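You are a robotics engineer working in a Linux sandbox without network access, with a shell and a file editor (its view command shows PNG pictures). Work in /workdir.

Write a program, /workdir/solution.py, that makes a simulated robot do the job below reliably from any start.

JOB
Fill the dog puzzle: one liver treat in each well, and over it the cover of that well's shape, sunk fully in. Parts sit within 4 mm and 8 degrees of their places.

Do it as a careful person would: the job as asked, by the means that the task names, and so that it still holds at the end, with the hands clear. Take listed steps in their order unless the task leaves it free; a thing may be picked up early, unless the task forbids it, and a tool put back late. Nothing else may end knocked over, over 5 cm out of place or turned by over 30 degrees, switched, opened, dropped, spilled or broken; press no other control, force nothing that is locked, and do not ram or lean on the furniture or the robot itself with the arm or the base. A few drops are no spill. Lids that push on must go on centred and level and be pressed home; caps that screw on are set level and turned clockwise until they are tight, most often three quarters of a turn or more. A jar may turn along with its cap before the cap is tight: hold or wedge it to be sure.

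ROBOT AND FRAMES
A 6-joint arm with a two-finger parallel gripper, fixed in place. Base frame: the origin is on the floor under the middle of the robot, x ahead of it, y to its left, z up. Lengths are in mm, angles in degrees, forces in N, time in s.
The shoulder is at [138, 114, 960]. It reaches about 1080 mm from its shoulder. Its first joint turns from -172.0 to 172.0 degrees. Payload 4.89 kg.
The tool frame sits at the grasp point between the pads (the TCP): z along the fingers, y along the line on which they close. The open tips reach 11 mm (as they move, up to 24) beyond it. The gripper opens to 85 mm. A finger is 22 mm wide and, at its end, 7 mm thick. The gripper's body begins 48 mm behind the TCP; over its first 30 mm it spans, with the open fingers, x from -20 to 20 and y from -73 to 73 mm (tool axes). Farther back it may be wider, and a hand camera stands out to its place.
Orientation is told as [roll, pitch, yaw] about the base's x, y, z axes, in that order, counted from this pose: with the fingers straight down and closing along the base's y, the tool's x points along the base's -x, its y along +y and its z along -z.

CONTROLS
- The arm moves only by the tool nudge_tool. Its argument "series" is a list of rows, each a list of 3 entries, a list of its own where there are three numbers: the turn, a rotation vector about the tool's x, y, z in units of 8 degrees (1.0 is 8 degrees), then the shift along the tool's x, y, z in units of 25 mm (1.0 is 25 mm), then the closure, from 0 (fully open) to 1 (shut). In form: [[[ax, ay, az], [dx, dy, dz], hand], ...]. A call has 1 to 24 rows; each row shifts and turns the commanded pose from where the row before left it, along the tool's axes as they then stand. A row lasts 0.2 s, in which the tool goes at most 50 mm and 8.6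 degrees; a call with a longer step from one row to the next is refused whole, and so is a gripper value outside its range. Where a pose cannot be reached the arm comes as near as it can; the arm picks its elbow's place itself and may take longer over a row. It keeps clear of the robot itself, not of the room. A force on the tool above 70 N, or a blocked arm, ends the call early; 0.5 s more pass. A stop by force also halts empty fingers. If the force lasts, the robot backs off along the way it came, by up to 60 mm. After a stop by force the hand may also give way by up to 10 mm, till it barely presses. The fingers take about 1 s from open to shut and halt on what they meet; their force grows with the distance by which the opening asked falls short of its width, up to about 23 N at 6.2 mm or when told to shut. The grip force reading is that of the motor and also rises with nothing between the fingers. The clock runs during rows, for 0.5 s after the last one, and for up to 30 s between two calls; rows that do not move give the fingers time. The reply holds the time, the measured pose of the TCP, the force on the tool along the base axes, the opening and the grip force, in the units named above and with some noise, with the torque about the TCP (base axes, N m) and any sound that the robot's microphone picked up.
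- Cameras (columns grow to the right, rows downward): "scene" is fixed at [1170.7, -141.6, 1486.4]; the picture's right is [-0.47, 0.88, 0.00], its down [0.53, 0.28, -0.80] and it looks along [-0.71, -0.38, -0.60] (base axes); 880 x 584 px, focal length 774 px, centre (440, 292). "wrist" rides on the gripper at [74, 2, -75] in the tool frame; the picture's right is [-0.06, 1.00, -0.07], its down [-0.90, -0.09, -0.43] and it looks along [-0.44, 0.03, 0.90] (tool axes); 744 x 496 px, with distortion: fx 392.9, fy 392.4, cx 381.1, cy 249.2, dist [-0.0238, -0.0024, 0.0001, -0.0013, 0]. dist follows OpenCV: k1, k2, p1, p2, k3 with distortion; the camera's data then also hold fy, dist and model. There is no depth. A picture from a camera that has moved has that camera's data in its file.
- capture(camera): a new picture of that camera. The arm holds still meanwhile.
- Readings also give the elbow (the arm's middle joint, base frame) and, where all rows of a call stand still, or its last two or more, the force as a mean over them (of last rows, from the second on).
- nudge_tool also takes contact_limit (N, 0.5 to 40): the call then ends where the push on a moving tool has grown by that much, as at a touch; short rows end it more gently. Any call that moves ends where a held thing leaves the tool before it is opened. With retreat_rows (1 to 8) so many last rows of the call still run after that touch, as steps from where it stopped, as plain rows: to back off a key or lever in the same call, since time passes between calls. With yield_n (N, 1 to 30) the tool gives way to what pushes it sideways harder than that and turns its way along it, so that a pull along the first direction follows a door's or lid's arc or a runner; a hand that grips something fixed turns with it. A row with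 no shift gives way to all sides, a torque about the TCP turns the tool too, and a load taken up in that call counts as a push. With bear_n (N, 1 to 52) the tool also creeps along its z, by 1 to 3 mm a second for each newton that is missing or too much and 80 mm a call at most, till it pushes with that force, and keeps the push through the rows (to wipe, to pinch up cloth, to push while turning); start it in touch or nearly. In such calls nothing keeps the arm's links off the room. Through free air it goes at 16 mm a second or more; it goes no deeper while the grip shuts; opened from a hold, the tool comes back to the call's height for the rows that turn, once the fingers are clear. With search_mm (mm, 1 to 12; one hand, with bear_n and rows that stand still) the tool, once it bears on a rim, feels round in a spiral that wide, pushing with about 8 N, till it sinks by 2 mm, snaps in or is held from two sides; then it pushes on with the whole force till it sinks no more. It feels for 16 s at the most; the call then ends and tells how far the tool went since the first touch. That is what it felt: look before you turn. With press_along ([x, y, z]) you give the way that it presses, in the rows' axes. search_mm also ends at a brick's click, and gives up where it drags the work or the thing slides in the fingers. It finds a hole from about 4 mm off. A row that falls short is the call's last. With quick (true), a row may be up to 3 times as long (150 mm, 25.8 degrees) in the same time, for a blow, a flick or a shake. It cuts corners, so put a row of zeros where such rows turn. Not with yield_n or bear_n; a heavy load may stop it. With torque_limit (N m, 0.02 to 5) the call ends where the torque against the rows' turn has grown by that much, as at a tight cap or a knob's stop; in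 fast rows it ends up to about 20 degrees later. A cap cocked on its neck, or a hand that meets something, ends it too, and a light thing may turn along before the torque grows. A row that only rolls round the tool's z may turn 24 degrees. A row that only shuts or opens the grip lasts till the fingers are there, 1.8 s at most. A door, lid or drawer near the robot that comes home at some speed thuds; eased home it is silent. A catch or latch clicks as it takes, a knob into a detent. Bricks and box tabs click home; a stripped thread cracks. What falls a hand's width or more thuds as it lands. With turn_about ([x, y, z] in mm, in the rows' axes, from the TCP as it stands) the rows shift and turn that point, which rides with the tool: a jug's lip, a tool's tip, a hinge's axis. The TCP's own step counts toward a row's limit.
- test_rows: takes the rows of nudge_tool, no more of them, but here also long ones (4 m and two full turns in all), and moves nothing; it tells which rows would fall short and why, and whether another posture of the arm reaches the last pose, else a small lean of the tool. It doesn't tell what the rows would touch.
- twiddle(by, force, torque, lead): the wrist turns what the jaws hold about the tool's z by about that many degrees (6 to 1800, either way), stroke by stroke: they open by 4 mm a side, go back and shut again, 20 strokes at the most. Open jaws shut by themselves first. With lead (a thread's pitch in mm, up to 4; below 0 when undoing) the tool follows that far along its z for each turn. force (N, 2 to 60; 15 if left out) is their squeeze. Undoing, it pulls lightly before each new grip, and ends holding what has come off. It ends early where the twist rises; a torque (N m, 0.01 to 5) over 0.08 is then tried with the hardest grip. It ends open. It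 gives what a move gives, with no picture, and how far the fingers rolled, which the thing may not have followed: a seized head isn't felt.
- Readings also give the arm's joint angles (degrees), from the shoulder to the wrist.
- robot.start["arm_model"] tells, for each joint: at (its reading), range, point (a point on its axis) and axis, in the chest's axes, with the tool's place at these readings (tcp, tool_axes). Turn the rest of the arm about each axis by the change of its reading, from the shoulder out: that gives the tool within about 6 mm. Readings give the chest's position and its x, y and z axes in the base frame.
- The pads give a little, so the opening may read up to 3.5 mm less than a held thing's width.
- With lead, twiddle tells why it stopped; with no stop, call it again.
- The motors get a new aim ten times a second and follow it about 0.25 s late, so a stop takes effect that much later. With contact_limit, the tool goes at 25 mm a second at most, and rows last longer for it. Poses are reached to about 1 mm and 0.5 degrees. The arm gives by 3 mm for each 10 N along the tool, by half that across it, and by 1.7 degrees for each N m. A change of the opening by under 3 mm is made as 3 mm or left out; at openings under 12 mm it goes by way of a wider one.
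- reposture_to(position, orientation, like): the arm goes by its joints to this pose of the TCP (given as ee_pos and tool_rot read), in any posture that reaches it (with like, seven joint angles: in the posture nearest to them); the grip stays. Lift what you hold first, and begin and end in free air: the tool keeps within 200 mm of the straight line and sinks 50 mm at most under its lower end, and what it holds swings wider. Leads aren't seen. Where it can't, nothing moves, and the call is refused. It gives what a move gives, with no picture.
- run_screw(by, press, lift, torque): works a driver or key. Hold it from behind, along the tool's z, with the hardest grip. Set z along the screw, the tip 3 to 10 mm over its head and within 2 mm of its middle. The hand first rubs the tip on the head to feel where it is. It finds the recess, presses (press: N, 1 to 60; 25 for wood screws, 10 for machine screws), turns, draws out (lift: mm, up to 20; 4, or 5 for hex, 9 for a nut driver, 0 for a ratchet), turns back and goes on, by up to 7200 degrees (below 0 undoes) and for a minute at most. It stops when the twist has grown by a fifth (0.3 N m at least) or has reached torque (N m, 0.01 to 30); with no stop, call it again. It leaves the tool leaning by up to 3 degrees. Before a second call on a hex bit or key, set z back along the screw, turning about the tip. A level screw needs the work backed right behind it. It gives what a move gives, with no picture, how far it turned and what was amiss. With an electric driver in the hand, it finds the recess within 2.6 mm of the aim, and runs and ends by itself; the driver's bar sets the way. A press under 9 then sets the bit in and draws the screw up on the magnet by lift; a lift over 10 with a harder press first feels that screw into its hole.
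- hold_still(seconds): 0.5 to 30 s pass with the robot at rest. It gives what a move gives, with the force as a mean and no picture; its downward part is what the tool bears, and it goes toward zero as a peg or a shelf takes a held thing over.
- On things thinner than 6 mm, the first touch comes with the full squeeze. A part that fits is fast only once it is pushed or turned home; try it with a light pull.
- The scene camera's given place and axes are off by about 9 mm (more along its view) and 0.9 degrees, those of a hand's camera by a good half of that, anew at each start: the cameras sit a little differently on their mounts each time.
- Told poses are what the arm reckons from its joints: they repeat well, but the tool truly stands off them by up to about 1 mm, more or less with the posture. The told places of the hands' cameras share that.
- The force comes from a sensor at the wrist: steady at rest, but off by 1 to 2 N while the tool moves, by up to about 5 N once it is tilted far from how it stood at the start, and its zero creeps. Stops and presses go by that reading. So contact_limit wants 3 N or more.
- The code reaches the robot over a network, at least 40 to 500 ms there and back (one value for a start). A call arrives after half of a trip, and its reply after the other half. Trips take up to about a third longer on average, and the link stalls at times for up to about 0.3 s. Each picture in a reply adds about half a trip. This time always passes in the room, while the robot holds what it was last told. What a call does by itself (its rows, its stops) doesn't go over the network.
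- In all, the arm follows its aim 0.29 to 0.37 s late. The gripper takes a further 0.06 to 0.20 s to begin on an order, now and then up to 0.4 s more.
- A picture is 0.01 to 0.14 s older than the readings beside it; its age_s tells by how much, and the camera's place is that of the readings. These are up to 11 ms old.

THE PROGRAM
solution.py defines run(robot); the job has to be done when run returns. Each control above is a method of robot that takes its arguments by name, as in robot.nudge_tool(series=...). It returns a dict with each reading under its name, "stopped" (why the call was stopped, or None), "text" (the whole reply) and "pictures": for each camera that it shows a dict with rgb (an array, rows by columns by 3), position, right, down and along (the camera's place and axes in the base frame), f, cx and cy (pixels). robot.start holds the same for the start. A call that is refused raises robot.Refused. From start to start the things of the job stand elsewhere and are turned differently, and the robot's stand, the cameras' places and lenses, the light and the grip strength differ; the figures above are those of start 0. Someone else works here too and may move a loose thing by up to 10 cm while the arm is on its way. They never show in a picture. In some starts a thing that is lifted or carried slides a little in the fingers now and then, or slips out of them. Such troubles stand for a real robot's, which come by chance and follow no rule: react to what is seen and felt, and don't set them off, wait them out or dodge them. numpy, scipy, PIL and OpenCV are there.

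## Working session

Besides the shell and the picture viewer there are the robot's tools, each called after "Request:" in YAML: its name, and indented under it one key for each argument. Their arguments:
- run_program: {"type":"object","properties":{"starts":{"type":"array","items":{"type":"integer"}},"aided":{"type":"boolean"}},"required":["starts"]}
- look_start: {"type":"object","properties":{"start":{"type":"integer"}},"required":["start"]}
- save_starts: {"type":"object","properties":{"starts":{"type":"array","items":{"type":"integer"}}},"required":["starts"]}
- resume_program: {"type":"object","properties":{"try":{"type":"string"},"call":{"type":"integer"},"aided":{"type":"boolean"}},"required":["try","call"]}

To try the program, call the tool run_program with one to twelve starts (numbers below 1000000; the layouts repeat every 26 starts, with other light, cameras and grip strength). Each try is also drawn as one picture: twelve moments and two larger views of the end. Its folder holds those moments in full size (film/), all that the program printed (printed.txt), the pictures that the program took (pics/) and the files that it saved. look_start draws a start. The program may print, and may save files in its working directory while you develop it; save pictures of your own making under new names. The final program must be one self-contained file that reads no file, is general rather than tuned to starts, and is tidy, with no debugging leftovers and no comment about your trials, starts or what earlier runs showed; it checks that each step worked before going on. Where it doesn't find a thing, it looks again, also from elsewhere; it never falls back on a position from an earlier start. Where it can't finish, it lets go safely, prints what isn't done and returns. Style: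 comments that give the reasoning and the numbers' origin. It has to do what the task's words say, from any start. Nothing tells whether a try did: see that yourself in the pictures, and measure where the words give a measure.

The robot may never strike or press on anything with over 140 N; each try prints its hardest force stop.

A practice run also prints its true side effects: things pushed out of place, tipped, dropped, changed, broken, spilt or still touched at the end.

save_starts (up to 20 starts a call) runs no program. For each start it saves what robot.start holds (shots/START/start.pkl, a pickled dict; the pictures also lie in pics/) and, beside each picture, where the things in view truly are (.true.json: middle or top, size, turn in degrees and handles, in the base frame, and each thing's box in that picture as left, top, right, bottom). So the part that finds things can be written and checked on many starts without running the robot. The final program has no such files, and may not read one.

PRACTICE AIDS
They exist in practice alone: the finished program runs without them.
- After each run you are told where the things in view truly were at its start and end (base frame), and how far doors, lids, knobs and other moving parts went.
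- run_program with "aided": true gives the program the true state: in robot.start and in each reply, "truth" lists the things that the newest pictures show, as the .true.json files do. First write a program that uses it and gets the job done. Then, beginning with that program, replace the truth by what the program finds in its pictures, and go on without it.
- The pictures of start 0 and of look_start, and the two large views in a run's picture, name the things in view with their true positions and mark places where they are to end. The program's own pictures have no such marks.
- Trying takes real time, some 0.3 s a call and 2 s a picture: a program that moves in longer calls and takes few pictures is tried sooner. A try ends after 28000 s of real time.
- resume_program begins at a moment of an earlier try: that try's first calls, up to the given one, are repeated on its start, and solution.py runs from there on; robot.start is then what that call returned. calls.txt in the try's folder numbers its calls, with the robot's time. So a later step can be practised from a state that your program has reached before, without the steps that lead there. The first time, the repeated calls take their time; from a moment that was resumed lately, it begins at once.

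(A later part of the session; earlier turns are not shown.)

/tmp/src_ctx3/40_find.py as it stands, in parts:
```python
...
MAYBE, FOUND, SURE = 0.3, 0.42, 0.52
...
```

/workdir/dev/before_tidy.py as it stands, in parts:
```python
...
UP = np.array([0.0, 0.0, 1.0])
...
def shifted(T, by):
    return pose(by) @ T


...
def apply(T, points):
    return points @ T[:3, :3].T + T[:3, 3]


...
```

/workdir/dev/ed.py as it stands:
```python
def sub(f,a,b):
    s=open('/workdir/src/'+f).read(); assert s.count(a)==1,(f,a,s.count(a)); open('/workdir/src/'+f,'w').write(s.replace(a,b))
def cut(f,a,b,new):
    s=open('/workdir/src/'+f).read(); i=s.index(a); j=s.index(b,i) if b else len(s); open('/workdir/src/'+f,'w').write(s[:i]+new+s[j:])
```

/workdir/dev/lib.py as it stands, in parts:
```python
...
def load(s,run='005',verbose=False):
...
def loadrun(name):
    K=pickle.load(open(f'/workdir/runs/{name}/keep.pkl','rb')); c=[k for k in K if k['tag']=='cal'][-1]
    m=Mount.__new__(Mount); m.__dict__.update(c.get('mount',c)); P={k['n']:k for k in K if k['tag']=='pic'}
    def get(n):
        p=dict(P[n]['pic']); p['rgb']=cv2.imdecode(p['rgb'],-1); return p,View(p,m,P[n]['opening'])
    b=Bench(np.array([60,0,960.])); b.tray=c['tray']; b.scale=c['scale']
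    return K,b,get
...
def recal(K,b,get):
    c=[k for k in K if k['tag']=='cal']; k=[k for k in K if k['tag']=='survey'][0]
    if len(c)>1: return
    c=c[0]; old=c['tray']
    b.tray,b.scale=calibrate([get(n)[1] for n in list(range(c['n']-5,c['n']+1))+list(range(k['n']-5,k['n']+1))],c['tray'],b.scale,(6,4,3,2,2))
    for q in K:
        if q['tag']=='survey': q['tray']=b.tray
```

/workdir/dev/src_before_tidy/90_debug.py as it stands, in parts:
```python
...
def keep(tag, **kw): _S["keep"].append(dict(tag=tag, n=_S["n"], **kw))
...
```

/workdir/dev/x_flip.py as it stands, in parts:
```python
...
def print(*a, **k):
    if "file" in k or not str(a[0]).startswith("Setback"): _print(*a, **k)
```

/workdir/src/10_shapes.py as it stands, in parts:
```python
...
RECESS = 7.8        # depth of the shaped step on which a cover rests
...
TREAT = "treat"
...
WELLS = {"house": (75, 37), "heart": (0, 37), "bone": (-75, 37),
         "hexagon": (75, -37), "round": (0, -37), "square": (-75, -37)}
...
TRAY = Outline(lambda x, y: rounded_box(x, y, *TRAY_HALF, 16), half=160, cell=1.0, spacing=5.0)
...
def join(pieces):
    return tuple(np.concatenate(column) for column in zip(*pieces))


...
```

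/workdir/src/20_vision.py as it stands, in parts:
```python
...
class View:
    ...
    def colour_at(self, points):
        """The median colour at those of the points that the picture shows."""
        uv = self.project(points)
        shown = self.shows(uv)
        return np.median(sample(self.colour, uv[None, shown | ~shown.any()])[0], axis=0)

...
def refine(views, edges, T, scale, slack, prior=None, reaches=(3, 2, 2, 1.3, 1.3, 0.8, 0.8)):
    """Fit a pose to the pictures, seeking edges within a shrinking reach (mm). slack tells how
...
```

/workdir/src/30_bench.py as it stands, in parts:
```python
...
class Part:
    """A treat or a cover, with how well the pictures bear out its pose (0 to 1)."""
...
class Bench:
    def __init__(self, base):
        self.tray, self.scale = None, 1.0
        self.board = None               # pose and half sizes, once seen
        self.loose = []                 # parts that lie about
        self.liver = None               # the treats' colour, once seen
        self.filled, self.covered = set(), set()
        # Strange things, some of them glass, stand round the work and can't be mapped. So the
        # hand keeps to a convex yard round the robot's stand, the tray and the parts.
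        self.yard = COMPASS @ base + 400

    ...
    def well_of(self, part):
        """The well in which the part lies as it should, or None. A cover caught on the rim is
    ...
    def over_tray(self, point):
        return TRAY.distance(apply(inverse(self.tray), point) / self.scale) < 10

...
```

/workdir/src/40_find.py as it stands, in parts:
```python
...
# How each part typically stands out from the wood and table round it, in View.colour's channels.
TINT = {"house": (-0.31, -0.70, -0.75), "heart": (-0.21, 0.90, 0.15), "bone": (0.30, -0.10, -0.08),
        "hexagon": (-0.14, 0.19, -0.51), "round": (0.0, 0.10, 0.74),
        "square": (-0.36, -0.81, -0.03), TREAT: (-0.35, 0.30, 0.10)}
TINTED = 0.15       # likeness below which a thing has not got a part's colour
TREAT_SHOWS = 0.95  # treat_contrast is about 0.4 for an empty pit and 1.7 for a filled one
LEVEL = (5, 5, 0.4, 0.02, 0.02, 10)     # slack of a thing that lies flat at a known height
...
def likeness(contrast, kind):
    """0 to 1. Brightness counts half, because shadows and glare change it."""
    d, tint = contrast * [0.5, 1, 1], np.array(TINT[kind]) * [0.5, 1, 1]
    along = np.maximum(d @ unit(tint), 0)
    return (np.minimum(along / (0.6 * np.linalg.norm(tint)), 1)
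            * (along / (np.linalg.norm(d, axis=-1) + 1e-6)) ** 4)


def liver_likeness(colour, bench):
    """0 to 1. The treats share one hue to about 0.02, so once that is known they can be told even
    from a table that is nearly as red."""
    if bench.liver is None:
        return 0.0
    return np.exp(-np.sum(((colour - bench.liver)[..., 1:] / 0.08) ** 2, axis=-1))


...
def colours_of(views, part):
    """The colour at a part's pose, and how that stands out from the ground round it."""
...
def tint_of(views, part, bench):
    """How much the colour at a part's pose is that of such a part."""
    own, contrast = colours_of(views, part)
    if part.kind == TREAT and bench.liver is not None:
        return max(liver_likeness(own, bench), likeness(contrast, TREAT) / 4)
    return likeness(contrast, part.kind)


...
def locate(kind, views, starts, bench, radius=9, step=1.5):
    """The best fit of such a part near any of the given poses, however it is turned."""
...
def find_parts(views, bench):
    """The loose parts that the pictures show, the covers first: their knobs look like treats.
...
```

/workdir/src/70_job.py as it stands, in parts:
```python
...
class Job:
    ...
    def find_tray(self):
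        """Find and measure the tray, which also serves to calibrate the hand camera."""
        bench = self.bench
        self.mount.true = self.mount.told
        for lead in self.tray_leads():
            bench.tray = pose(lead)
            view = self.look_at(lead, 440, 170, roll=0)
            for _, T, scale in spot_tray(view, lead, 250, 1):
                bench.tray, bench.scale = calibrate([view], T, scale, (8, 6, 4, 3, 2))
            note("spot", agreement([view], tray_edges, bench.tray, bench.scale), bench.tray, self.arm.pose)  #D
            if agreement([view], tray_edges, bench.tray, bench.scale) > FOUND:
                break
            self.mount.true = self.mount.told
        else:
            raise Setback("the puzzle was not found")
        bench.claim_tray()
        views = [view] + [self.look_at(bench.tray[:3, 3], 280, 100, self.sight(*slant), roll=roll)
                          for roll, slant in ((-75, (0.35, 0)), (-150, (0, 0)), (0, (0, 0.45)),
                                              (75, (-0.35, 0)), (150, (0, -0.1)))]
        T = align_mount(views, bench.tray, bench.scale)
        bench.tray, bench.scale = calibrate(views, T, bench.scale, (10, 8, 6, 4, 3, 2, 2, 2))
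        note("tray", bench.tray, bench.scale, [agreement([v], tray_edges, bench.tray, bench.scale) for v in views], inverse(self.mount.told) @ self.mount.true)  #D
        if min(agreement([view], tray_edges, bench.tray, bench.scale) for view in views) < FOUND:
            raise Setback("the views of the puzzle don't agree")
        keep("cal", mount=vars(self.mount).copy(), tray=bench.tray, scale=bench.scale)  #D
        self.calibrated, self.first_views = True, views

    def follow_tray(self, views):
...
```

Request:
run_program:
  starts: [28,109,111,115]
  aided: true

```text
start 28: the program ran to its end; ended at 436 s after 247 calls; force stops 0; side effects: none; picture: runs/030_start28/film.png
truly, at the start (base frame, mm): dog puzzle middle [564.0, -558.0, 782.0], turned -179.0 degrees; liver treat middle [632.0, -402.0, 774.0], turned 27.0 degrees; liver treat middle [775.0, -528.0, 774.0], turned -24.0 degrees; liver treat middle [445.0, -437.0, 774.0], turned -48.0 degrees; liver treat middle [502.0, -421.0, 774.0], turned 4.0 degrees; liver treat middle [551.0, -454.0, 774.0], turned 44.0 degrees; liver treat middle [586.0, -403.0, 774.0], turned -23.0 degrees; bone cover middle [269.0, -475.0, 774.0], turned 43.0 degrees; heart cover middle [817.0, -455.0, 768.0], turned -47.0 degrees; house cover middle [398.0, -691.0, 780.0], turned -151.0 degrees; square cover middle [841.0, -590.0, 768.0], turned -102.0 degrees; round cover middle [300.0, -612.0, 774.0], turned -39.0 degrees; hexagon cover middle [704.0, -316.0, 768.0], turned -26.0 degrees; orange half middle [123.0, -594.0, 781.0], turned -27.0 degrees; orange half middle [159.0, -652.0, 781.0], turned -27.0 degrees; orange half middle [91.0, -654.0, 781.0], turned -27.0 degrees
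truly, at the end (base frame, mm): dog puzzle middle [564.0, -558.0, 782.0], turned -179.0 degrees; bone cover middle [634.0, -591.0, 804.0], turned 2.0 degrees; heart cover middle [564.0, -591.0, 804.0], turned -179.0 degrees; house cover middle [494.0, -598.0, 804.0], turned -178.0 degrees; square cover middle [633.0, -522.0, 804.0], turned -89.0 degrees; round cover middle [563.0, -524.0, 804.0], turned -13.0 degrees; hexagon cover middle [493.0, -525.0, 804.0], turned -59.0 degrees; orange half middle [123.0, -594.0, 781.0], turned -27.0 degrees; orange half middle [159.0, -652.0, 781.0], turned -27.0 degrees; orange half middle [91.0, -654.0, 781.0], turned -27.0 degrees; fruit plate middle [124.0, -633.0, 765.0], turned -27.0 degrees; cup of rice middle [-42.0, -724.0, 780.0], turned -80.0 degrees; juice glass middle [214.0, -967.0, 808.0], turned 150.0 degrees; walnut middle [-183.0, -705.0, 776.0], turned 155.0 degrees
truly, parts that move: wire bail turns from 0 (shut) to 115 (open) degrees: 0 at the start, 0 to 0 on the way, 0 at the end
Done: each well holds a treat and is closed by its cover.

start 109: the program ran to its end; ended at 582 s after 288 calls; force stops 0; side effects: none; picture: runs/030_start109/film.png
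truly, at the start (base frame, mm): dog puzzle middle [328.0, -823.0, 786.0], turned 167.0 degrees; liver treat middle [462.0, -691.0, 766.0], turned 101.0 degrees; liver treat middle [346.0, -671.0, 766.0], turned 7.0 degrees; liver treat middle [387.0, -722.0, 778.0], turned -111.0 degrees; liver treat middle [234.0, -686.0, 778.0], turned 134.0 degrees; liver treat middle [205.0, -741.0, 778.0], turned -138.0 degrees; liver treat middle [256.0, -635.0, 766.0], turned -59.0 degrees; bone cover middle [137.0, -661.0, 785.0], turned -21.0 degrees; heart cover middle [88.0, -750.0, 785.0], turned -102.0 degrees; house cover middle [75.0, -898.0, 780.0], turned -53.0 degrees; square cover middle [527.0, -940.0, 785.0], turned -28.0 degrees; round cover middle [566.0, -787.0, 785.0], turned 71.0 degrees; hexagon cover middle [594.0, -697.0, 772.0], turned 91.0 degrees; orange half middle [-59.0, -712.0, 784.0], turned -147.0 degrees; orange half middle [-23.0, -767.0, 784.0], turned -146.0 degrees; fruit plate middle [-56.0, -750.0, 768.0], turned -147.0 degrees
truly, at the end (base frame, mm): dog puzzle middle [328.0, -823.0, 786.0], turned 167.0 degrees; bone cover middle [388.0, -874.0, 808.0], turned -13.0 degrees; heart cover middle [320.0, -854.0, 808.0], turned 167.0 degrees; house cover middle [250.0, -844.0, 808.0], turned 167.0 degrees; square cover middle [404.0, -806.0, 808.0], turned -14.0 degrees; round cover middle [337.0, -789.0, 808.0], turned 62.0 degrees; hexagon cover middle [268.0, -774.0, 808.0], turned 47.0 degrees; orange half middle [-59.0, -712.0, 784.0], turned -147.0 degrees; orange half middle [-23.0, -767.0, 784.0], turned -146.0 degrees; fruit plate middle [-56.0, -750.0, 768.0], turned -147.0 degrees; orange half middle [-88.0, -771.0,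 784.0], turned -147.0 degrees; treat board middle [334.0, -805.0, 764.0], turned 169.0 degrees
truly, parts that move: wire bail turns from 0 (shut) to 115 (open) degrees: 0 at the start, 0 to 0 on the way, 0 at the end
Setback: the well can't be reached with this grip.
Done: each well holds a treat and is closed by its cover.

start 111: the program ran to its end; ended at 1261 s after 573 calls; force stops 0; side effects: none; picture: runs/030_start111/film.png
truly, at the start (base frame, mm): dog puzzle middle [565.0, -552.0, 788.0], turned -174.0 degrees; liver treat middle [805.0, -513.0, 780.0], turned 95.0 degrees; liver treat middle [434.0, -461.0, 780.0], turned 22.0 degrees; liver treat middle [553.0, -419.0, 780.0], turned -97.0 degrees; liver treat middle [494.0, -396.0, 767.0], turned 176.0 degrees; liver treat middle [386.0, -606.0, 780.0], turned -95.0 degrees; liver treat middle [334.0, -574.0, 780.0], turned 160.0 degrees; bone cover middle [368.0, -405.0, 782.0], turned 150.0 degrees; heart cover middle [796.0, -434.0, 786.0], turned 20.0 degrees; house cover middle [478.0, -713.0, 774.0], turned -118.0 degrees; square cover middle [782.0, -655.0, 786.0], turned -74.0 degrees; round cover middle [396.0, -537.0, 786.0], turned -158.0 degrees; hexagon cover middle [766.0, -346.0, 774.0], turned 85.0 degrees; orange half middle [185.0, -616.0, 786.0], turned -61.0 degrees; orange half middle [129.0, -582.0, 786.0], turned -61.0 degrees; orange half middle [186.0, -550.0, 786.0], turned -61.0 degrees
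truly, at the end (base frame, mm): dog puzzle middle [565.0, -553.0, 788.0], turned -174.0 degrees; liver treat middle [640.0, -582.0, 784.0], turned 6.0 degrees; bone cover middle [368.0, -405.0, 782.0], turned 150.0 degrees; heart cover middle [567.0, -587.0, 811.0], turned -173.0 degrees; house cover middle [497.0, -600.0, 811.0], turned -175.0 degrees; square cover middle [634.0, -510.0, 811.0], turned -83.0 degrees; round cover middle [560.0, -516.0, 811.0], turned -145.0 degrees; hexagon cover middle [489.0, -524.0, 811.0], turned 66.0 degrees; orange half middle [185.0, -616.0, 786.0], turned -61.0 degrees; orange half middle [129.0, -582.0, 786.0], turned -61.0 degrees; orange half middle [186.0, -550.0, 786.0], turned -61.0 degrees; fruit plate middle [167.0, -583.0, 770.0], turned -61.0 degrees; cup of rice middle [6.0, -666.0, 785.0], turned -60.0 degrees; juice glass middle [208.0, -881.0, 814.0], turned -166.0 degrees; citrus press middle [208.0, -882.0, 866.0], turned -166.0 degrees; citrus press lever middle [237.0, -999.0, 1094.0], turned to 100.0 degrees (shut -6.0, open 100.0)
truly, parts that move: wire bail turns from 0 (shut) to 115 (open) degrees: 0 at the start, 0 to 0 on the way, 0 at the end; citrus press lever turns from -6 (shut) to 100 (open) degrees: 100 at the start, 100 to 100 on the way, 100 at the end
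Setback: the bone is not where it seemed to be.
Setback: the bone is not where it seemed to be.
Setback: the bone is not where it seemed to be.
Setback: the bone is not where it seemed to be.
Setback: the bone is not where it seemed to be.
Setback: the bone is not where it seemed to be.
Setback: the bone is not where it seemed to be.
Setback: the bone is not where it seemed to be.
Setback: the bone is not where it seemed to be.
Setback: the bone is not where it seemed to be.
Setback: the bone is not where it seemed to be.
Setback: the bone is not where it seemed to be.
Setback: the bone is not where it seemed to be.
Setback: the bone is not where it seemed to be.
Not done: the cover of the bone well.

start 115: the program ran to its end; ended at 544 s after 289 calls; force stops 0; side effects: none; picture: runs/030_start115/film.png
truly, at the start (base frame, mm): dog puzzle middle [447.0, -610.0, 790.0], turned 163.0 degrees; liver treat middle [561.0, -485.0, 782.0], turned -170.0 degrees; liver treat middle [721.0, -689.0, 770.0], turned 132.0 degrees; liver treat middle [185.0, -594.0, 770.0], turned -103.0 degrees; liver treat middle [467.0, -502.0, 782.0], turned -134.0 degrees; liver treat middle [324.0, -468.0, 782.0], turned -41.0 degrees; liver treat middle [506.0, -450.0, 770.0], turned 63.0 degrees; bone cover middle [241.0, -425.0, 776.0], turned 7.0 degrees; heart cover middle [639.0, -432.0, 776.0], turned 101.0 degrees; house cover middle [347.0, -764.0, 776.0], turned -153.0 degrees; square cover middle [649.0, -659.0, 788.0], turned -100.0 degrees; round cover middle [244.0, -564.0, 788.0], turned 22.0 degrees; hexagon cover middle [663.0, -585.0, 788.0], turned 66.0 degrees; orange half middle [75.0, -634.0, 790.0], turned -91.0 degrees;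 orange half middle [7.0, -632.0, 790.0], turned -92.0 degrees; fruit plate middle [40.0, -653.0, 773.0], turned -92.0 degrees
truly, at the end (base frame, mm): dog puzzle middle [447.0, -610.0, 790.0], turned 163.0 degrees; bone cover middle [502.0, -665.0, 812.0], turned -17.0 degrees; heart cover middle [436.0, -642.0, 812.0], turned 162.0 degrees; house cover middle [369.0, -626.0, 812.0], turned 163.0 degrees; square cover middle [523.0, -598.0, 812.0], turned -108.0 degrees; round cover middle [457.0, -577.0, 812.0], turned 40.0 degrees; hexagon cover middle [390.0, -557.0, 812.0], turned 42.0 degrees; orange half middle [75.0, -634.0, 790.0], turned -91.0 degrees; orange half middle [7.0, -632.0, 790.0], turned -92.0 degrees; fruit plate middle [40.0, -653.0, 773.0], turned -92.0 degrees; orange half middle [39.0, -693.0, 790.0], turned -92.0 degrees; cup of rice middle [-117.0, -640.0, 788.0], turned -81.0 degrees
truly, parts that move: wire bail turns from 0 (shut) to 115 (open) degrees: 0 at the start, 0 to 0 on the way, 0 at the end
Setback: the round is not where it seemed to be.
Done: each well holds a treat and is closed by its cover.
```

```bash
cd /workdir && grep -nE " (survey|part bone|odd) " runs/030_start111/log.txt | sed -E 's/\[(tre|squ|rou|hea|hex|hou) [^[]*\[[^]]*\][^]]*\]//g' | cut -c1-260; cat dev/t_show.py; ls dev
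```

```text
4:  56 c27 p13 survey False [<574.3 -539.6 771.1 y-177.9 t0.0> [254.00 126.00]]      [bon 0.17 [0.20 -0.60 -0.70] dy-0 t17]      
149: 401 c190 p62 part bone 0.71 0.71 0.08 <368.4 -408.7 768.6 y149.9 t16.4> TRUE [-0.30 -0.40 -0.50] dy0 t17
152: 455 c219 p76 survey True [<575.6 -539.8 771.4 y-177.5 t0.1> [254.00 124.00]]    [bon 0.17 [0.40 -0.60 -0.50] dy0 t17]
153: 474 c222 p77 part bone 0.73 0.73 0.09 <368.2 -408.7 768.6 y149.9 t16.5> TRUE [-0.00 -0.40 -0.50] dy0 t17
156: 528 c251 p91 survey True [<575.7 -540.0 771.4 y-178.0 t0.1> [254.00 126.00]]    [bon 0.20 [0.20 -0.50 -0.70] dy0 t17]
157: 546 c254 p92 part bone 0.73 0.73 0.09 <368.2 -408.7 769.0 y149.8 t16.5> TRUE [-0.00 -0.50 -1.00] dy0 t17
160: 600 c283 p106 survey True [<575.6 -539.8 771.6 y-177.5 t0.1> [254.00 124.00]]    [bon 0.20 [0.20 -0.50 -0.60] dy0 t17]
161: 618 c286 p107 part bone 0.72 0.72 0.10 <368.5 -408.9 768.6 y149.9 t16.2> TRUE [-0.20 -0.20 -0.60] dy0 t17
164: 673 c315 p121 survey True [<575.6 -539.8 771.5 y-177.5 t0.1> [254.00 124.00]]    [bon 0.18 [0.40 -0.50 -0.50] dy0 t17]
165: 691 c318 p122 part bone 0.70 0.70 0.08 <368.2 -408.7 768.4 y149.9 t16.5> TRUE [-0.10 -0.40 -0.40] dy0 t17
168: 745 c347 p136 survey True [<575.7 -539.8 771.5 y-177.6 t0.1> [254.00 124.00]]    [bon 0.23 [0.30 -0.60 -0.40] dy0 t17]
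169: 762 c350 p137 part bone 0.71 0.71 0.09 <368.3 -408.9 768.4 y149.9 t16.5> TRUE [-0.30 -0.20 -0.40] dy0 t17
172: 816 c379 p151 survey True [<575.7 -539.9 771.3 y-178.0 t0.1> [254.00 126.00]]    [bon 0.19 [0.40 -0.50 -0.40] dy0 t17]
173: 833 c382 p152 part bone 0.73 0.73 0.10 <368.4 -408.7 768.9 y149.8 t16.4> TRUE [-0.20 -0.40 -0.90] dy0 t17
218: 986 c457 p181 survey True [<575.7 -539.8 771.5 y-177.6 t0.1> [254.00 124.00]] [bon 0.19 [0.30 -0.70 -0.30] dy0 t17] [bon 0.11 [125.40 157.80 -1.30] dy46 t17]
219:1001 c460 p182 part bone 0.72 0.72 0.09 <368.1 -408.8 768.8 y149.8 t16.2> TRUE [0.10 -0.30 -0.80] dy0 t17
221:1009 c464 p184 odd 0.10 0.17 <234.8 -544.6 788.6 y61.1 t62.4>
222:1009 c464 p184 part bone 0.17 0.18 0.00 <234.8 -544.6 788.6 y61.1 t62.4> TRUE [144.10 146.50 -13.40] dy89 t17
225:1067 c493 p198 survey True [<575.7 -539.9 771.6 y-177.6 t0.1> [254.00 124.00]] [bon 0.17 [0.40 -0.50 -0.40] dy0 t17] [bon 0.11 [125.20 158.10 -1.60] dy46 t17]
226:1082 c496 p199 part bone 0.71 0.71 0.09 <368.4 -408.8 768.9 y149.8 t16.2> TRUE [-0.30 -0.30 -0.90] dy0 t17
228:1090 c500 p201 odd 0.12 0.17 <234.3 -543.2 791.7 y-22.8 t64.6>
229:1090 c500 p201 part bone 0.12 0.11 0.64 <231.9 -572.0 771.8 y59.4 t20.8> TRUE [135.10 161.90 -3.50] dy-89 t17
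232:1148 c529 p215 survey True [<575.6 -539.9 771.5 y-177.6 t0.1> [254.00 124.00]] [bon 0.16 [0.30 -0.40 -0.30] dy0 t17] [bon 0.11 [125.40 158.80 -1.00] dy46 t17]
233:1163 c532 p216 part bone 0.72 0.72 0.08 <368.4 -408.7 768.9 y149.8 t16.2> TRUE [-0.20 -0.40 -0.90] dy0 t17
235:1172 c536 p218 odd 0.14 0.17 <235.2 -559.3 777.3 y124.8 t63.8>
236:1172 c536 p218 part bone 0.14 0.12 0.74 <247.8 -562.8 767.9 y103.3 t20.5> TRUE [125.30 158.70 0.40] dy47 t17
239:1231 c565 p232 survey True [<575.7 -539.8 771.6 y-177.6 t0.1> [254.00 124.00]] [bon 0.20 [0.30 -0.60 -0.50] dy0 t17] [bon 0.11 [125.20 158.90 -1.30] dy47 t17]
240:1245 c568 p233 part bone 0.72 0.72 0.09 <368.1 -408.8 768.9 y149.8 t16.4> TRUE [0.10 -0.30 -0.90] dy0 t17
from lib import *
ims=[]
for a in sys.argv[1:]:
    r,ns=a.split(':'); K,b,get=loadrun(r)
    for n in ns.split(','):
        p,v=get(int(n)); im=cv2.resize(draw(p,v,[]),None,fx=.66,fy=.66,interpolation=cv2.INTER_AREA); cv2.putText(im,r+' '+n,(5,15),0,.5,(0,255,255)); ims.append(im)
sheet(ims,3)
before_tidy.py
ed.py
fit1.pkl
fit10.pkl
fit11.pkl
fit12.pkl
fit2.pkl
fit3.pkl
fit4.pkl
fit5.pkl
fit6.pkl
fit7.pkl
fit8.pkl
fit9.pkl
geo0.py
geo1.py
kin_tmp.py
lib.py
pits.pkl
s.sh
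src_before_tidy
t_bone.py
t_cal.py
t_check.py
t_col.py
t_dims.py
t_drops.py
t_false.py
t_find.py
t_held2.py
t_held3.py
t_leads.py
t_look.py
t_map.py
t_moved.py
t_odd.py
t_parts.py
t_pit.py
t_pit2.py
t_pit3.py
t_plan.py
t_prop.py
t_scene.py
t_show.py
t_sig.py
t_sig2.py
t_sig3.py
t_tables.py
t_tr.py
t_x.py
t_x2.py
x0.npy
x_drop.py
x_drop2.py
x_flip.py
x_grip.py
x_moved.py
x_rub.py
x_stress.py
x_touch.py
x_twist.py
```

```bash
cd /workdir/dev && cat lib.py && cat t_bone.py t_col.py t_false.py | head -80 && python3 t_show.py 030_start111:62,13,184
```

```text
import os,glob,pickle,json,time,sys
os.environ['OMP_NUM_THREADS']='1';os.environ['OPENBLAS_NUM_THREADS']='1'
for f in sorted(glob.glob('/workdir/src/[0-8]*.py')): exec(compile(open(f).read(),f,'exec'))
exec(open('/workdir/src/90_debug.py').read()); fmt=_fmt
def told_pose(r): return pose(r['ee_pos'],Rotation.from_euler('xyz',r['tool_rot'],degrees=True).as_matrix()@DOWN)
np.set_printoptions(suppress=True,linewidth=200,precision=2)
def yaw_of(T): return np.degrees(np.arctan2(T[1,0],T[0,0]))
def wrap(a,p=360): return (a+p/2)%p-p/2
def draw(pic,view,items,centre=None,half=100,out=400):
    im=np.ascontiguousarray(np.clip(pic['rgb'][...,::-1]*1.4,0,255).astype(np.uint8))
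    if centre is None: k=1;o=np.zeros(2)
    else:
        k=out/(2*half);o=view.project(centre)-half
        im=cv2.warpAffine(im,np.array([[k,0,-k*o[0]],[0,k,-k*o[1]]]),(out,out),flags=cv2.INTER_CUBIC)
    for e,T,s in items:
        _,uv,_=view.outline(e,T,s)
        for p,ok in zip((uv-o)*k,view.shows(uv)): cv2.circle(im,tuple(np.rint(p*8).astype(int).tolist()),8,(255,255,0) if ok else (0,0,255),-1,cv2.LINE_AA,3)
    return im
def load(s,run='005',verbose=False):
    d=pickle.load(open(f'/workdir/shots/{s}/start.pkl','rb'))
    L=[l for l in pickle.load(open(f'/workdir/runs/{run}_start{s}/log.pkl','rb')) if 'wrist' in l['pictures']]
    m=Mount(inverse(told_pose(d))@camera_pose(d['pictures']['wrist']))
    t=json.load(open(f'/workdir/shots/{s}/pics/000_scene.true.json'))['things']
    c=np.array(t[0]['centre']); c[2]=805
    v=View(L[0]['pictures']['wrist'],m)
    mt,T,sc=spot_tray(v,c,200,1)[0]
    V=[v]; T,sc=calibrate(V,T,sc,(8,6,4,3,2)); ag=[]
    for l in L:
        if l['tag']=='p':
            v=View(l['pictures']['wrist'],m); V.append(v)
            T,sc=calibrate(V,T,sc,(16,16,12,8,8,5,3) if len(V)<5 else (8,5,3))
    T,sc=calibrate(V,T,sc,(3,2,2,2))
    if verbose: print(s,round(mt,2),(T[:3,3]-[*t[0]['centre'][:2],t[0]['foot_top_z'][1]]),round(wrap(yaw_of(T)-t[0]['yaw']),2),round(sc*240-t[0]['size'][0],2),np.array([agreement([v],tray_edges,T,sc) for v in V]),(inverse(m.told)@m.true)[:3,3],turn_of((inverse(m.told)@m.true)[:3,:3]))
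    return d,L,m,T,sc,t
def loadrun(name):
    K=pickle.load(open(f'/workdir/runs/{name}/keep.pkl','rb')); c=[k for k in K if k['tag']=='cal'][-1]
    m=Mount.__new__(Mount); m.__dict__.update(c.get('mount',c)); P={k['n']:k for k in K if k['tag']=='pic'}
    def get(n):
        p=dict(P[n]['pic']); p['rgb']=cv2.imdecode(p['rgb'],-1); return p,View(p,m,P[n]['opening'])
    b=Bench(np.array([60,0,960.])); b.tray=c['tray']; b.scale=c['scale']
    return K,b,get
def sheet(ims,n,name='a'):
    ims=ims+[ims[0]*0]*(-len(ims)%n); cv2.imwrite(f'/workdir/pics/{name}.png',np.vstack([np.hstack(ims[i:i+n]) for i in range(0,len(ims),n)]))
def recal(K,b,get):
    c=[k for k in K if k['tag']=='cal']; k=[k for k in K if k['tag']=='survey'][0]
    if len(c)>1: return
    c=c[0]; old=c['tray']
    b.tray,b.scale=calibrate([get(n)[1] for n in list(range(c['n']-5,c['n']+1))+list(range(k['n']-5,k['n']+1))],c['tray'],b.scale,(6,4,3,2,2))
    for q in K:
        if q['tag']=='survey': q['tray']=b.tray
from lib import *
ims=[]
for s in range(1,13):
    told,true,P,sc,out=pickle.load(open(f'fit{s}.pkl','rb')); m=Mount(told); m.true=true
    L=[l for l in pickle.load(open(f'/workdir/runs/005_start{s}/log.pkl','rb')) if 'wrist' in l['pictures'] and l['tag'] in 'os']
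    V=[View(l['pictures']['wrist'],m) for l in L]
    b=Bench(np.array([60,0,960.])); b.tray=P; b.scale=sc
    p=Part('bone',out[6][1],sc); txt=''
    for v,l in zip(V,L):
        bl=[(round(float(a),2),int(np.linalg.norm((q-p.middle)[:2]))) for a,k,q in blobs(v,b) if k=='bone']
        txt+=f' | {int(v.sees(p.middle))} t{tint_of([v],p):.2f} {bl}'
    print(s,txt)
    i=np.argmin([np.linalg.norm(v.project(p.middle)-v.centre) for v in V]); ims.append(draw(L[i]['pictures']['wrist'],V[i],[],p.middle,80,240))
cv2.imwrite('/workdir/pics/a.png',np.vstack([np.hstack(ims[:6]),np.hstack(ims[6:])]))
from lib import *
R={}
for s in range(1,13):
    told,true,P,sc,out=pickle.load(open(f'fit{s}.pkl','rb')); m=Mount(told); m.true=true
    L=[l for l in pickle.load(open(f'/workdir/runs/005_start{s}/log.pkl','rb')) if 'wrist' in l['pictures'] and l['tag'] in 'os']
    for l in L:
        v=View(l['pictures']['wrist'],m)
        def col(p):
            ok=v.sees(p)
            return np.median(sample(v.colour,v.project(p[ok])[None])[0],0) if ok.mean()>.5 else None
        tr=col(apply(P,sc*(TRAY.points-8*TRAY.normals)))
        if tr is None: continue
        R.setdefault('tray',[]).append(np.r_[tr,tr-np.median(v.colour.reshape(-1,3),0),0,0,0])
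        for kind,T,pics in out:
            c=col(apply(T,sc*((ring(12)*14+12*UP) if kind!=TREAT else ring(12)*4+12*UP))); b=col(apply(T,sc*ring(24)*(20 if kind==TREAT else 42)))
            if c is not None and b is not None: R.setdefault(kind,[]).append(np.r_[c,c-tr,c-b])
for k,r in R.items():
    r=np.array(r); print(k,len(r)); print(np.percentile(r,[0,50,100],axis=0))
exec(open('/workdir/dev/lib.py').read())
for r in sys.argv[1:]:
    K,b,get=loadrun(r); recal(K,b,get); P={k['n']:k for k in K if k['tag']=='pic'}
    S=[k for k in K if k['tag']=='survey']
    for k in (S[:8] if r.endswith('63') else S[:1]):
        b.tray=k['tray']; b.board=k['board']; b.covered=k['covered']
        ns=range(k['n']-k['count']+1,k['n']+1); V=[get(n)[1] for n in ns]
        T=[t for n in ns for t in P[n]['truth']]; good=[];bad=[]
        for p in find_parts(V,b):
            if p.kind!=TREAT or b.well_of(p): continue
            d=min([np.linalg.norm((t['centre']-p.middle)) for t in T if t['name']=='liver treat']+[99])
            (good if d<9 else bad).append('%d/%d%s'%(100*p.match,100*tint_of(nearest_views(V,p.middle) or V,p,b),'w'*int(b.over_tray(p.middle))))
        print(r[9:],*good,'|',*bad,end=' ',flush=True)
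        if k is not S[0]: print(); continue
        print('close',sorted(int(100*liver_likeness(colours_of([get(q['n'])[1]],Part(TREAT,q['pose'],b.scale))[0],b)) for q in K if q['tag']=='part' and q['kind']==TREAT and not b.over_tray(q['pose'][:3,3]))[:6])
```

View /workdir/pics/a.png

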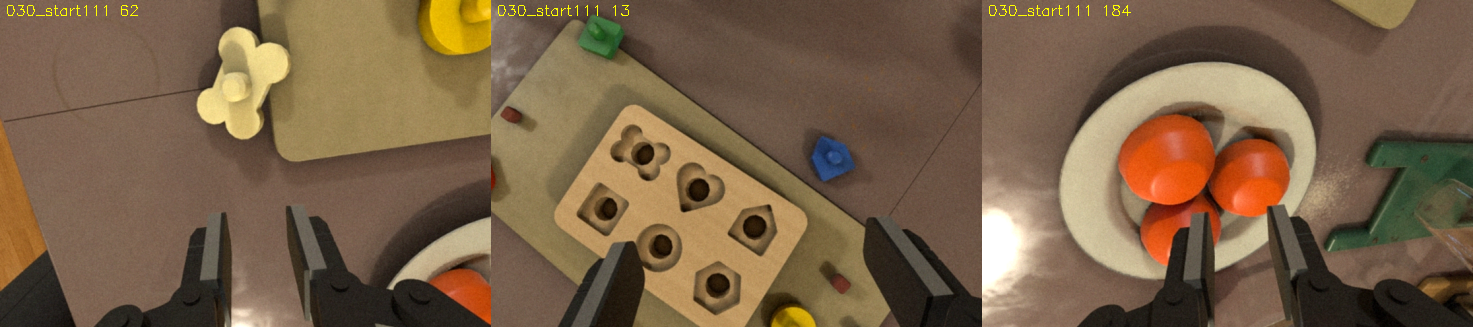

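```bash
cd /workdir/dev && cat > t_hue.py <<'E'
exec(open('/workdir/dev/lib.py').read())
from multiprocessing import Pool
def one(r):
    try:
        K,b,get=loadrun(r)
        c=[k for k in K if k['tag']=='cal'][0]; P={k['n']:k for k in K if k['tag']=='pic'}
        V=[get(n)[1] for n in range(c['n']-5,c['n']+1)]
        pts=apply(b.tray,b.scale*(TRAY.points-8*TRAY.normals))
        W=np.array([v.colour_at(pts) for v in V]); wood=np.median(W,0); out=[]
        for q in K:
            if q['tag']=='part':
                p=Part(q['kind'],q['pose'],b.scale)
                T=[t for t in P[q['n']]['truth'] if t['name'] in ('liver '+p.kind,p.kind+' cover')]
                if T and min(np.linalg.norm((t['centre']-p.middle)[:2]) for t in T)<7 and not b.over_tray(p.middle):
                    own,con=colours_of([get(q['n'])[1]],p); out.append((p.kind,own,con))
        return r,wood,np.ptp(W,axis=0),out
    except Exception as e: return None
rs={}
for f in sorted(glob.glob('/workdir/runs/0[123]*/keep.pkl')):
    r=f.split('/')[-2]
    if os.path.getsize(f)>2e7: rs[r.split('start')[1]]=r
with Pool(4) as p: R=[x for x in p.map(one,rs.values()) if x]
pickle.dump(R,open('hue.pkl','wb')); print(len(R))
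E
nproc; time python3 t_hue.py && python3 - <<'E'
exec(open('/workdir/dev/lib.py').read())
R=pickle.load(open('hue.pkl','rb'))
print('wood',np.percentile([r[1] for r in R],[0,10,50,90,100],axis=0).T, 'ptp',np.percentile([r[2] for r in R],[50,100],axis=0))
for k in TINT:
    A=np.array([np.r_[np.median([o for kk,o,c in out if kk==k],0)-w, np.median([o for kk,o,c in out if kk==k],0), min(likeness(c,k) for kk,o,c in out if kk==k)] for r,w,_,out in R if any(kk==k for kk,_,_ in out)])
    print(k,len(A),'rel mean',A[:,:3].mean(0),'sd',A[:,:3].std(0),'min',A[:,:3].min(0),'max',A[:,:3].max(0)); print('     abs mean',A[:,3:6].mean(0),'sd',A[:,3:6].std(0),'lowest tints',np.sort(A[:,6])[:6])
E
```

```text
2
43
wood [[4.67 4.74 4.83 4.99 5.04]
 [0.03 0.22 0.29 0.41 0.46]
 [0.2  0.33 0.42 0.51 0.56]] ptp [[0.1  0.01 0.02]
 [0.18 0.02 0.03]]
house 43 rel mean [-0.58 -0.71 -0.87] sd [0.08 0.11 0.09] min [-0.75 -0.97 -1.01] max [-0.41 -0.52 -0.66]
     abs mean [ 4.27 -0.42 -0.45] sd [0.09 0.11 0.07] lowest tints [0.7  0.93 0.93 0.94 0.95 0.96]
heart 43 rel mean [-0.53  0.89  0.09] sd [0.13 0.2  0.16] min [-0.77  0.45 -0.25] max [-0.28  1.37  0.51]
     abs mean [4.32 1.19 0.51] sd [0.13 0.21 0.17] lowest tints [0.1  0.71 0.73 0.82 0.82 0.86]
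bone 43 rel mean [ 0.11 -0.13 -0.13] sd [0.08 0.05 0.05] min [-0.09 -0.23 -0.23] max [ 0.3  -0.04 -0.02]
     abs mean [4.96 0.17 0.29] sd [0.1  0.07 0.06] lowest tints [0.08 0.28 0.28 0.29 0.32 0.38]
hexagon 43 rel mean [-0.42  0.18 -0.67] sd [0.11 0.08 0.08] min [-0.66  0.04 -0.81] max [-0.1   0.35 -0.51]
     abs mean [ 4.43  0.48 -0.25] sd [0.1  0.08 0.06] lowest tints [0.84 0.84 0.85 0.87 0.88 0.88]
round 43 rel mean [-0.35  0.06  0.77] sd [0.11 0.07 0.21] min [-0.59 -0.05  0.46] max [-0.11  0.19  1.39]
     abs mean [4.5  0.36 1.19] sd [0.12 0.09 0.22] lowest tints [0.88 0.91 0.91 0.91 0.92 0.93]
square 42 rel mean [-0.67 -0.87 -0.15] sd [0.1  0.1  0.07] min [-0.89 -1.08 -0.31] max [-0.5  -0.59 -0.02]
     abs mean [ 4.18 -0.57  0.27] sd [0.12 0.1  0.06] lowest tints [0.84 0.91 0.93 0.95 0.95 0.95]
treat 41 rel mean [-0.64  0.28  0.01] sd [0.06 0.08 0.08] min [-0.81  0.12 -0.16] max [-0.5   0.46  0.21]
     abs mean [4.21 0.58 0.43] sd [0.07 0.1  0.09] lowest tints [0.1  0.23 0.37 0.38 0.45 0.47]
real	0m25.852s
user	0m43.988s
sys	0m4.436s
```

```bash
cd /workdir && python3 - <<'E'
exec(open('dev/ed.py').read())
sub('40_find.py','''TINTED = 0.15 ''','''USUAL_GROUND = (-0.27, -0.02, -0.08)    # how that ground typically differs from the tray's top
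TINTED = 0.15 ''')
sub('40_find.py','''    """How much the colour at a part's pose is that of such a part."""
    own, contrast = colours_of(views, part)
    if part.kind == TREAT and bench.liver is not None:
        return max(liver_likeness(own, bench), likeness(contrast, TREAT) / 4)
    return likeness(contrast, part.kind)
''','''    """How much the colour at a part's pose is that of such a part. A coloured table skews the
    contrast, so a cover is also compared with the tray, and a treat with the other treats."""
    own, contrast = colours_of(views, part)
    stands_out = likeness(contrast, part.kind)
    if part.kind != TREAT:
        return max(stands_out, likeness(own - bench.wood - USUAL_GROUND, part.kind))
    return stands_out if bench.liver is None else max(stands_out / 4, liver_likeness(own, bench))
''')
sub('30_bench.py','''        self.liver = None               # the treats' colour, once seen
''','''        self.wood = self.liver = None   # the colours of the tray and the treats, once seen
''')
sub('70_job.py','''        self.calibrated, self.first_views = True, views
''','''        margin = apply(bench.tray, (TRAY.points - 8 * TRAY.normals) * bench.scale)
        bench.wood = np.median([view.colour_at(margin) for view in views], axis=0)
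        self.calibrated, self.first_views = True, views
''')
s=open('dev/lib.py').read()
s=s.replace("""b.scale=c['scale']
    return K,b,get""","""b.scale=c['scale']
    c0=[k for k in K if k['tag']=='cal'][0]; b.wood=np.median([get(n)[1].colour_at(apply(b.tray,b.scale*(TRAY.points-8*TRAY.normals))) for n in range(c0['n']-5,c0['n']+1)],0)
    return K,b,get""")
open('dev/lib.py','w').write(s)
E
cd dev; python3 - <<'E'
exec(open('/workdir/dev/lib.py').read())
R=pickle.load(open('hue.pkl','rb'))
for k in WELLS:
    A=sorted((round(float(max(likeness(c,k),likeness(o-w-USUAL_GROUND,k))),2),round(float(likeness(c,k)),2),r) for r,w,_,out in R for kk,o,c in out if kk==k)
    print(k,A[:4], 'usual only',np.sort([likeness(o-w-USUAL_GROUND,k) for r,w,_,out in R for kk,o,c in out if kk==k])[:5])
    print('   cross max', {k2:round(float(max(likeness(o-w-USUAL_GROUND,k) for r,w,_,out in R for kk,o,c in out if kk==k2)),2) for k2 in WELLS if k2!=k})
E
cat > t_all.py <<'E'
exec(open('/workdir/dev/lib.py').read())
from multiprocessing import Pool
def one(r):
    K,b,get=loadrun(r); recal(K,b,get); P={k['n']:k for k in K if k['tag']=='pic'}
    k=[k for k in K if k['tag']=='survey'][0]
    b.tray=k['tray']; b.board=k.get('board'); b.covered=set()
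    ns=range(k['n']-k['count']+1,k['n']+1); V=[get(n)[1] for n in ns]
    T=[t for n in ns for t in P[n]['truth']]; good={};bad=[]
    for p in find_parts(V,b):
        d=min([np.linalg.norm((t['centre']-p.middle)[:2]) for t in T if t['name'] in ('liver '+p.kind,p.kind+' cover')]+[99])
        if d<10: good.setdefault(p.kind,[]).append(p.match)
        elif p.match>.3: bad.append('%s%d'%(p.kind[:3],100*p.match))
    return ' '.join([r[9:],'T%d:%d'%(len(good.get(TREAT,[])),100*min(good.get(TREAT,[0])))]+['%s%d'%(k[:3],100*max(good.get(k,[0]))) for k in WELLS if max(good.get(k,[0]))<.55]+['|']+bad)
R=[r[0] for r in pickle.load(open('hue.pkl','rb'))]
with Pool(2) as p:
    for x in p.imap(one,sys.argv[1:] or R): print(x,flush=True)
E
time python3 t_all.py
```

```text
house [(0.95, 0.95, '020_start33'), (0.96, 0.93, '027_start105'), (0.96, 0.96, '020_start33'), (0.96, 0.96, '025_start53')] usual only [0.94 0.94 0.95 0.95 0.95]
   cross max {'heart': 0.01, 'bone': 0.06, 'hexagon': 0.14, 'round': 0.0, 'square': 0.58}
heart [(0.1, 0.1, '018_start9'), (0.74, 0.73, '016_start7'), (0.77, 0.77, '016_start7'), (0.79, 0.71, '030_start111')] usual only [0.   0.38 0.67 0.71 0.74]
   cross max {'house': 0.0, 'bone': 0.0, 'hexagon': 0.02, 'round': 0.03, 'square': 0.0}
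bone [(0.29, 0.28, '011_start3'), (0.29, 0.29, '016_start7'), (0.32, 0.08, '030_start111'), (0.34, 0.09, '030_start111')] usual only [0.22 0.24 0.29 0.31 0.32]
   cross max {'house': 0.14, 'heart': 0.22, 'hexagon': 0.01, 'round': 0.0, 'square': 0.05}
hexagon [(0.87, 0.84, '016_start7'), (0.88, 0.84, '030_start28'), (0.89, 0.86, '016_start7'), (0.89, 0.86, '030_start28')] usual only [0.79 0.84 0.87 0.87 0.88]
   cross max {'house': 0.14, 'heart': 0.17, 'bone': 0.02, 'round': 0.0, 'square': 0.0}
round [(0.92, 0.88, '016_start7'), (0.92, 0.92, '015_start4'), (0.93, 0.93, '020_start30'), (0.93, 0.93, '024_start56')] usual only [0.77 0.78 0.87 0.89 0.89]
   cross max {'house': 0.0, 'heart': 0.13, 'bone': 0.0, 'hexagon': 0.0, 'square': 0.0}
square [(0.92, 0.84, '024_start58'), (0.93, 0.88, '024_start58'), (0.95, 0.95, '010_start5'), (0.95, 0.95, '020_start33')] usual only [0.87 0.88 0.9  0.92 0.92]
   cross max {'house': 0.37, 'heart': 0.0, 'bone': 0.08, 'hexagon': 0.0, 'round': 0.0}
1 T6:67 |
3 T6:75 |
5 T6:66 |
6 T6:53 | tre31 tre30
2 T6:78 | tre32
4 T6:73 |
7 T6:80 |
8 T6:63 |
9 T6:59 | tre37 tre36 tre34 tre34
26 T6:79 |
27 T6:60 | tre31
31 T6:61 | tre37 tre32
36 T6:52 |
37 T6:54 |
38 T6:67 |
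28 T6:72 |
30 T6:63 |
33 T6:73 | tre32 tre32
34 T6:67 |
35 T6:71 |
55 T6:65 |
56 T6:77 |
57 T6:64 hou52 |
58 T6:61 |
61 T6:63 |
62 T6:72 | tre31
53 T6:56 | tre32
63 T6:38 | tre31
105 T6:66 | tre33
107 T6:64 |
132 T6:84 |
193 T6:62 | tre45 tre33
52 T6:66 squ53 | tre31 tre30
54 T6:73 |
59 T6:77 |
60 T6:42 |
64 T6:41 |
108 T6:72 |
109 T6:61 |
110 T6:66 |
113 T6:62 |
111 T6:74 |
115 T6:55 |
real	6m3.290s
user	11m54.211s
sys	0m2.269s
```

```bash
cd /workdir/dev; cat t_check.py; python3 - <<'E'
exec(open('/workdir/dev/lib.py').read())
R=pickle.load(open('hue.pkl','rb'))
C=np.array([c for r,w,_,out in R for kk,o,c in out if kk=='bone']); U=np.array([o-w-USUAL_GROUND for r,w,_,out in R for kk,o,c in out if kk=='bone'])
print(np.percentile(C,[0,10,50,90,100],axis=0).T); print(np.percentile(U,[0,10,50,90,100],axis=0).T)
for t in [(0.30,-0.10,-0.08),(0.33,-.1,-.05),(0.36,-.1,-.04),(0.38,-.1,-.02),(0.33,-.08,-.03)]:
    TINT['bone']=t; a,b=likeness(C,'bone'),likeness(U,'bone'); print(t,np.sort(a)[[0,3,8,20]],np.sort(b)[[0,3,8,20]],np.sort(np.maximum(a,b))[[0,3,8,20]])
E
grep -n "part heart" ../runs/018_start9/log.txt | cut -c1-150
```

```text
exec(open('/workdir/dev/lib.py').read())
def upper(eye,name):
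    p,t=cover_edges(eye,name); k=p[:,2]>RECESS; return p[k],t[k]
def fit(w,V,b):
    seat=b.seat(w,w).pose; e=lambda eye:upper(eye,w)
    st=[seat,shifted(seat,RECESS*UP)]+[seat@pose(RECESS/2*UP,turn(9*a)) for a in ring(6)]
    F=[refine(V,e,T,b.scale,(2,2,3,10,10,5)) for T in st]
    return max((Part(w,T,b.scale,agreement(V,e,T,b.scale)) for T in F),key=lambda p:p.match)
for r in sys.argv[1:]:
    K,b,get=loadrun(r); recal(K,b,get); L=[l.split() for l in open(f'/workdir/runs/{r}/log.txt')]; cal=b.tray
    n=int([l for l in L if l[3:6]==['check','bone','2']][-1][2][1:]); b.board=[k for k in K if k['tag']=='survey'][-1]['board']; c=[k for k in K if k['tag']=='cal'][0]['n']
    def show(w,V):
        f=fit(w,V,b); o=inverse(b.seat(w,w).pose)@f.pose
        return '%d/%d:%.1f,%.0f%s'%(100*f.match,100*tint_of(V,f,b),o[2,3],angle(o[:3,2],UP),'*' if b.well_of(f) else ' ')
    b.covered=set(WELLS)
    for ns in ((n-1,n),(c-4,c-1))+(((72,73),) if r.endswith('105') else ()):
        V=[get(i)[1] for i in ns]; b.tray=refine(V,b.tray_edges,cal,b.scale,LEVEL)
        print(r[9:],ns,*[show(w,V) for w in WELLS])
    o=[]
    for l in L:
        if l[3]=='check' and l[5]=='1':
            V=[get(int(l[2][1:]))[1]]; b.tray=refine(V,b.tray_edges,cal,b.scale,LEVEL); o.append(show(l[4],V))
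    print('   single',*o)
[[ 0.16  0.26  0.43  0.57  0.69]
 [-0.25 -0.15 -0.09 -0.01  0.02]
 [-0.31 -0.12 -0.04  0.08  0.17]]
[[ 0.18  0.28  0.38  0.48  0.58]
 [-0.21 -0.17 -0.12 -0.05 -0.02]
 [-0.15 -0.11 -0.04  0.06  0.08]]
(0.3, -0.1, -0.08) [0.08 0.09 0.09 0.4 ] [0.22 0.31 0.35 0.45] [0.29 0.34 0.36 0.63]
(0.33, -0.1, -0.05) [0.2  0.21 0.22 0.49] [0.38 0.48 0.53 0.58] [0.47 0.53 0.57 0.76]
(0.36, -0.1, -0.04) [0.26 0.27 0.29 0.54] [0.38 0.47 0.58 0.67] [0.54 0.59 0.62 0.75]
(0.38, -0.1, -0.02) [0.36 0.38 0.4  0.54] [0.27 0.54 0.64 0.69] [0.56 0.64 0.69 0.74]
(0.33, -0.08, -0.03) [0.3  0.31 0.33 0.54] [0.35 0.48 0.57 0.68] [0.54 0.57 0.63 0.7 ]
33: 224 c81 p32 part heart 0.67 0.67 0.86 <894.4 -526.0 769.6 y-53.8 t1.1> TRUE [0.30 0.10 -1.70] dy1 t0
34: 227 c83 p33 part heart 0.61 0.56 0.10 <894.6 -526.0 769.4 y-53.5 t1.0> TRUE [0.00 0.20 -1.50] dy1 t0
38: 277 c101 p40 part heart 0.67 0.67 0.98 <894.4 -526.0 769.8 y-53.6 t1.0> TRUE [0.30 0.10 -1.90] dy1 t0
39: 281 c103 p41 part heart 0.61 0.56 0.98 <894.9 -526.0 769.2 y-53.9 t0.9> TRUE [-0.20 0.10 -1.30] dy1 t0
47: 352 c127 p48 part heart 0.70 0.70 1.00 <831.9 -444.9 778.8 y4.9 t21.5> TRUE [-0.00 0.40 -2.60] dy0 t22
48: 356 c129 p49 part heart 0.72 0.74 1.00 <831.9 -444.8 778.5 y4.7 t21.4> TRUE [-0.00 0.30 -2.30] dy0 t22
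```

```bash
cd /workdir && python3 - <<'E'
exec(open('dev/ed.py').read())
sub('40_find.py','"bone": (0.30, -0.10, -0.08)','"bone": (0.37, -0.10, -0.04)')
E
cd dev; cat > t_open.py <<'E'
exec(open('/workdir/dev/lib.py').read())
from multiprocessing import Pool
def one(r):
    K,b,get=loadrun(r); c=[k for k in K if k['tag']=='cal'][0]['n']; b.board=[k for k in K if k['tag']=='survey'][0].get('board'); cal=b.tray
    L=[l.split() for l in open(f'/workdir/runs/{r}/log.txt')]; last=[l for l in L if l[3:6]==['check','bone','2']]
    out=[]
    for ns,cov in [((c-4,c-1),0)]+([((int(last[-1][2][1:])-1,int(last[-1][2][1:])),1)] if last else []):
        V=[get(i)[1] for i in ns]; b.covered=set(WELLS); b.tray=refine(V,b.tray_edges,cal,b.scale,LEVEL)
        for w in WELLS:
            seat=b.seat(w,w).pose; f=locate(w,V,[seat,shifted(seat,RECESS*UP)],b,radius=6); t=tint_of(V,f,b)
            out.append((r,cov,w,f.match,t,bool(b.well_of(f))))
    return out
R=[r[0] for r in pickle.load(open('hue.pkl','rb'))]
with Pool(2) as p: O=sum(p.map(one,R),[])
pickle.dump(O,open('open.pkl','wb'))
for cov in (0,1):
    for w in WELLS:
        A=np.array([o[3:] for o in O if o[1]==cov and o[2]==w],float)
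        print(cov,w,len(A),'match',np.percentile(A[:,0],[0,50,100]),'tint',np.percentile(A[:,1],[0,50,100]),'seated',A[:,2].sum(),'pass',((A[:,0]+A[:,1]/5>FOUND+.05)&(A[:,2]>0)).sum())
E
time python3 t_open.py
```

```text
0 house 43 match [0.34 0.4  0.47] tint [0. 0. 0.] seated 3.0 pass 0
0 heart 43 match [0.34 0.43 0.49] tint [0.   0.   0.04] seated 4.0 pass 0
0 bone 43 match [0.27 0.32 0.38] tint [0. 0. 0.] seated 30.0 pass 0
0 hexagon 43 match [0.28 0.37 0.45] tint [0. 0. 0.] seated 9.0 pass 0
0 round 43 match [0.36 0.44 0.51] tint [0.07 0.16 0.22] seated 7.0 pass 1
0 square 43 match [0.34 0.41 0.5 ] tint [0. 0. 0.] seated 13.0 pass 1
1 house 40 match [0.43 0.49 0.66] tint [0.   0.99 1.  ] seated 17.0 pass 17
1 heart 40 match [0.36 0.5  0.59] tint [0.01 0.96 1.  ] seated 38.0 pass 38
1 bone 40 match [0.53 0.62 0.68] tint [0.37 0.78 0.99] seated 39.0 pass 39
1 hexagon 40 match [0.41 0.58 0.65] tint [0.   0.97 1.  ] seated 36.0 pass 36
1 round 40 match [0.49 0.57 0.67] tint [0.92 0.98 1.  ] seated 39.0 pass 39
1 square 40 match [0.42 0.61 0.71] tint [0.   0.98 1.  ] seated 35.0 pass 35
real	0m30.629s
user	0m53.511s
sys	0m1.655s
```

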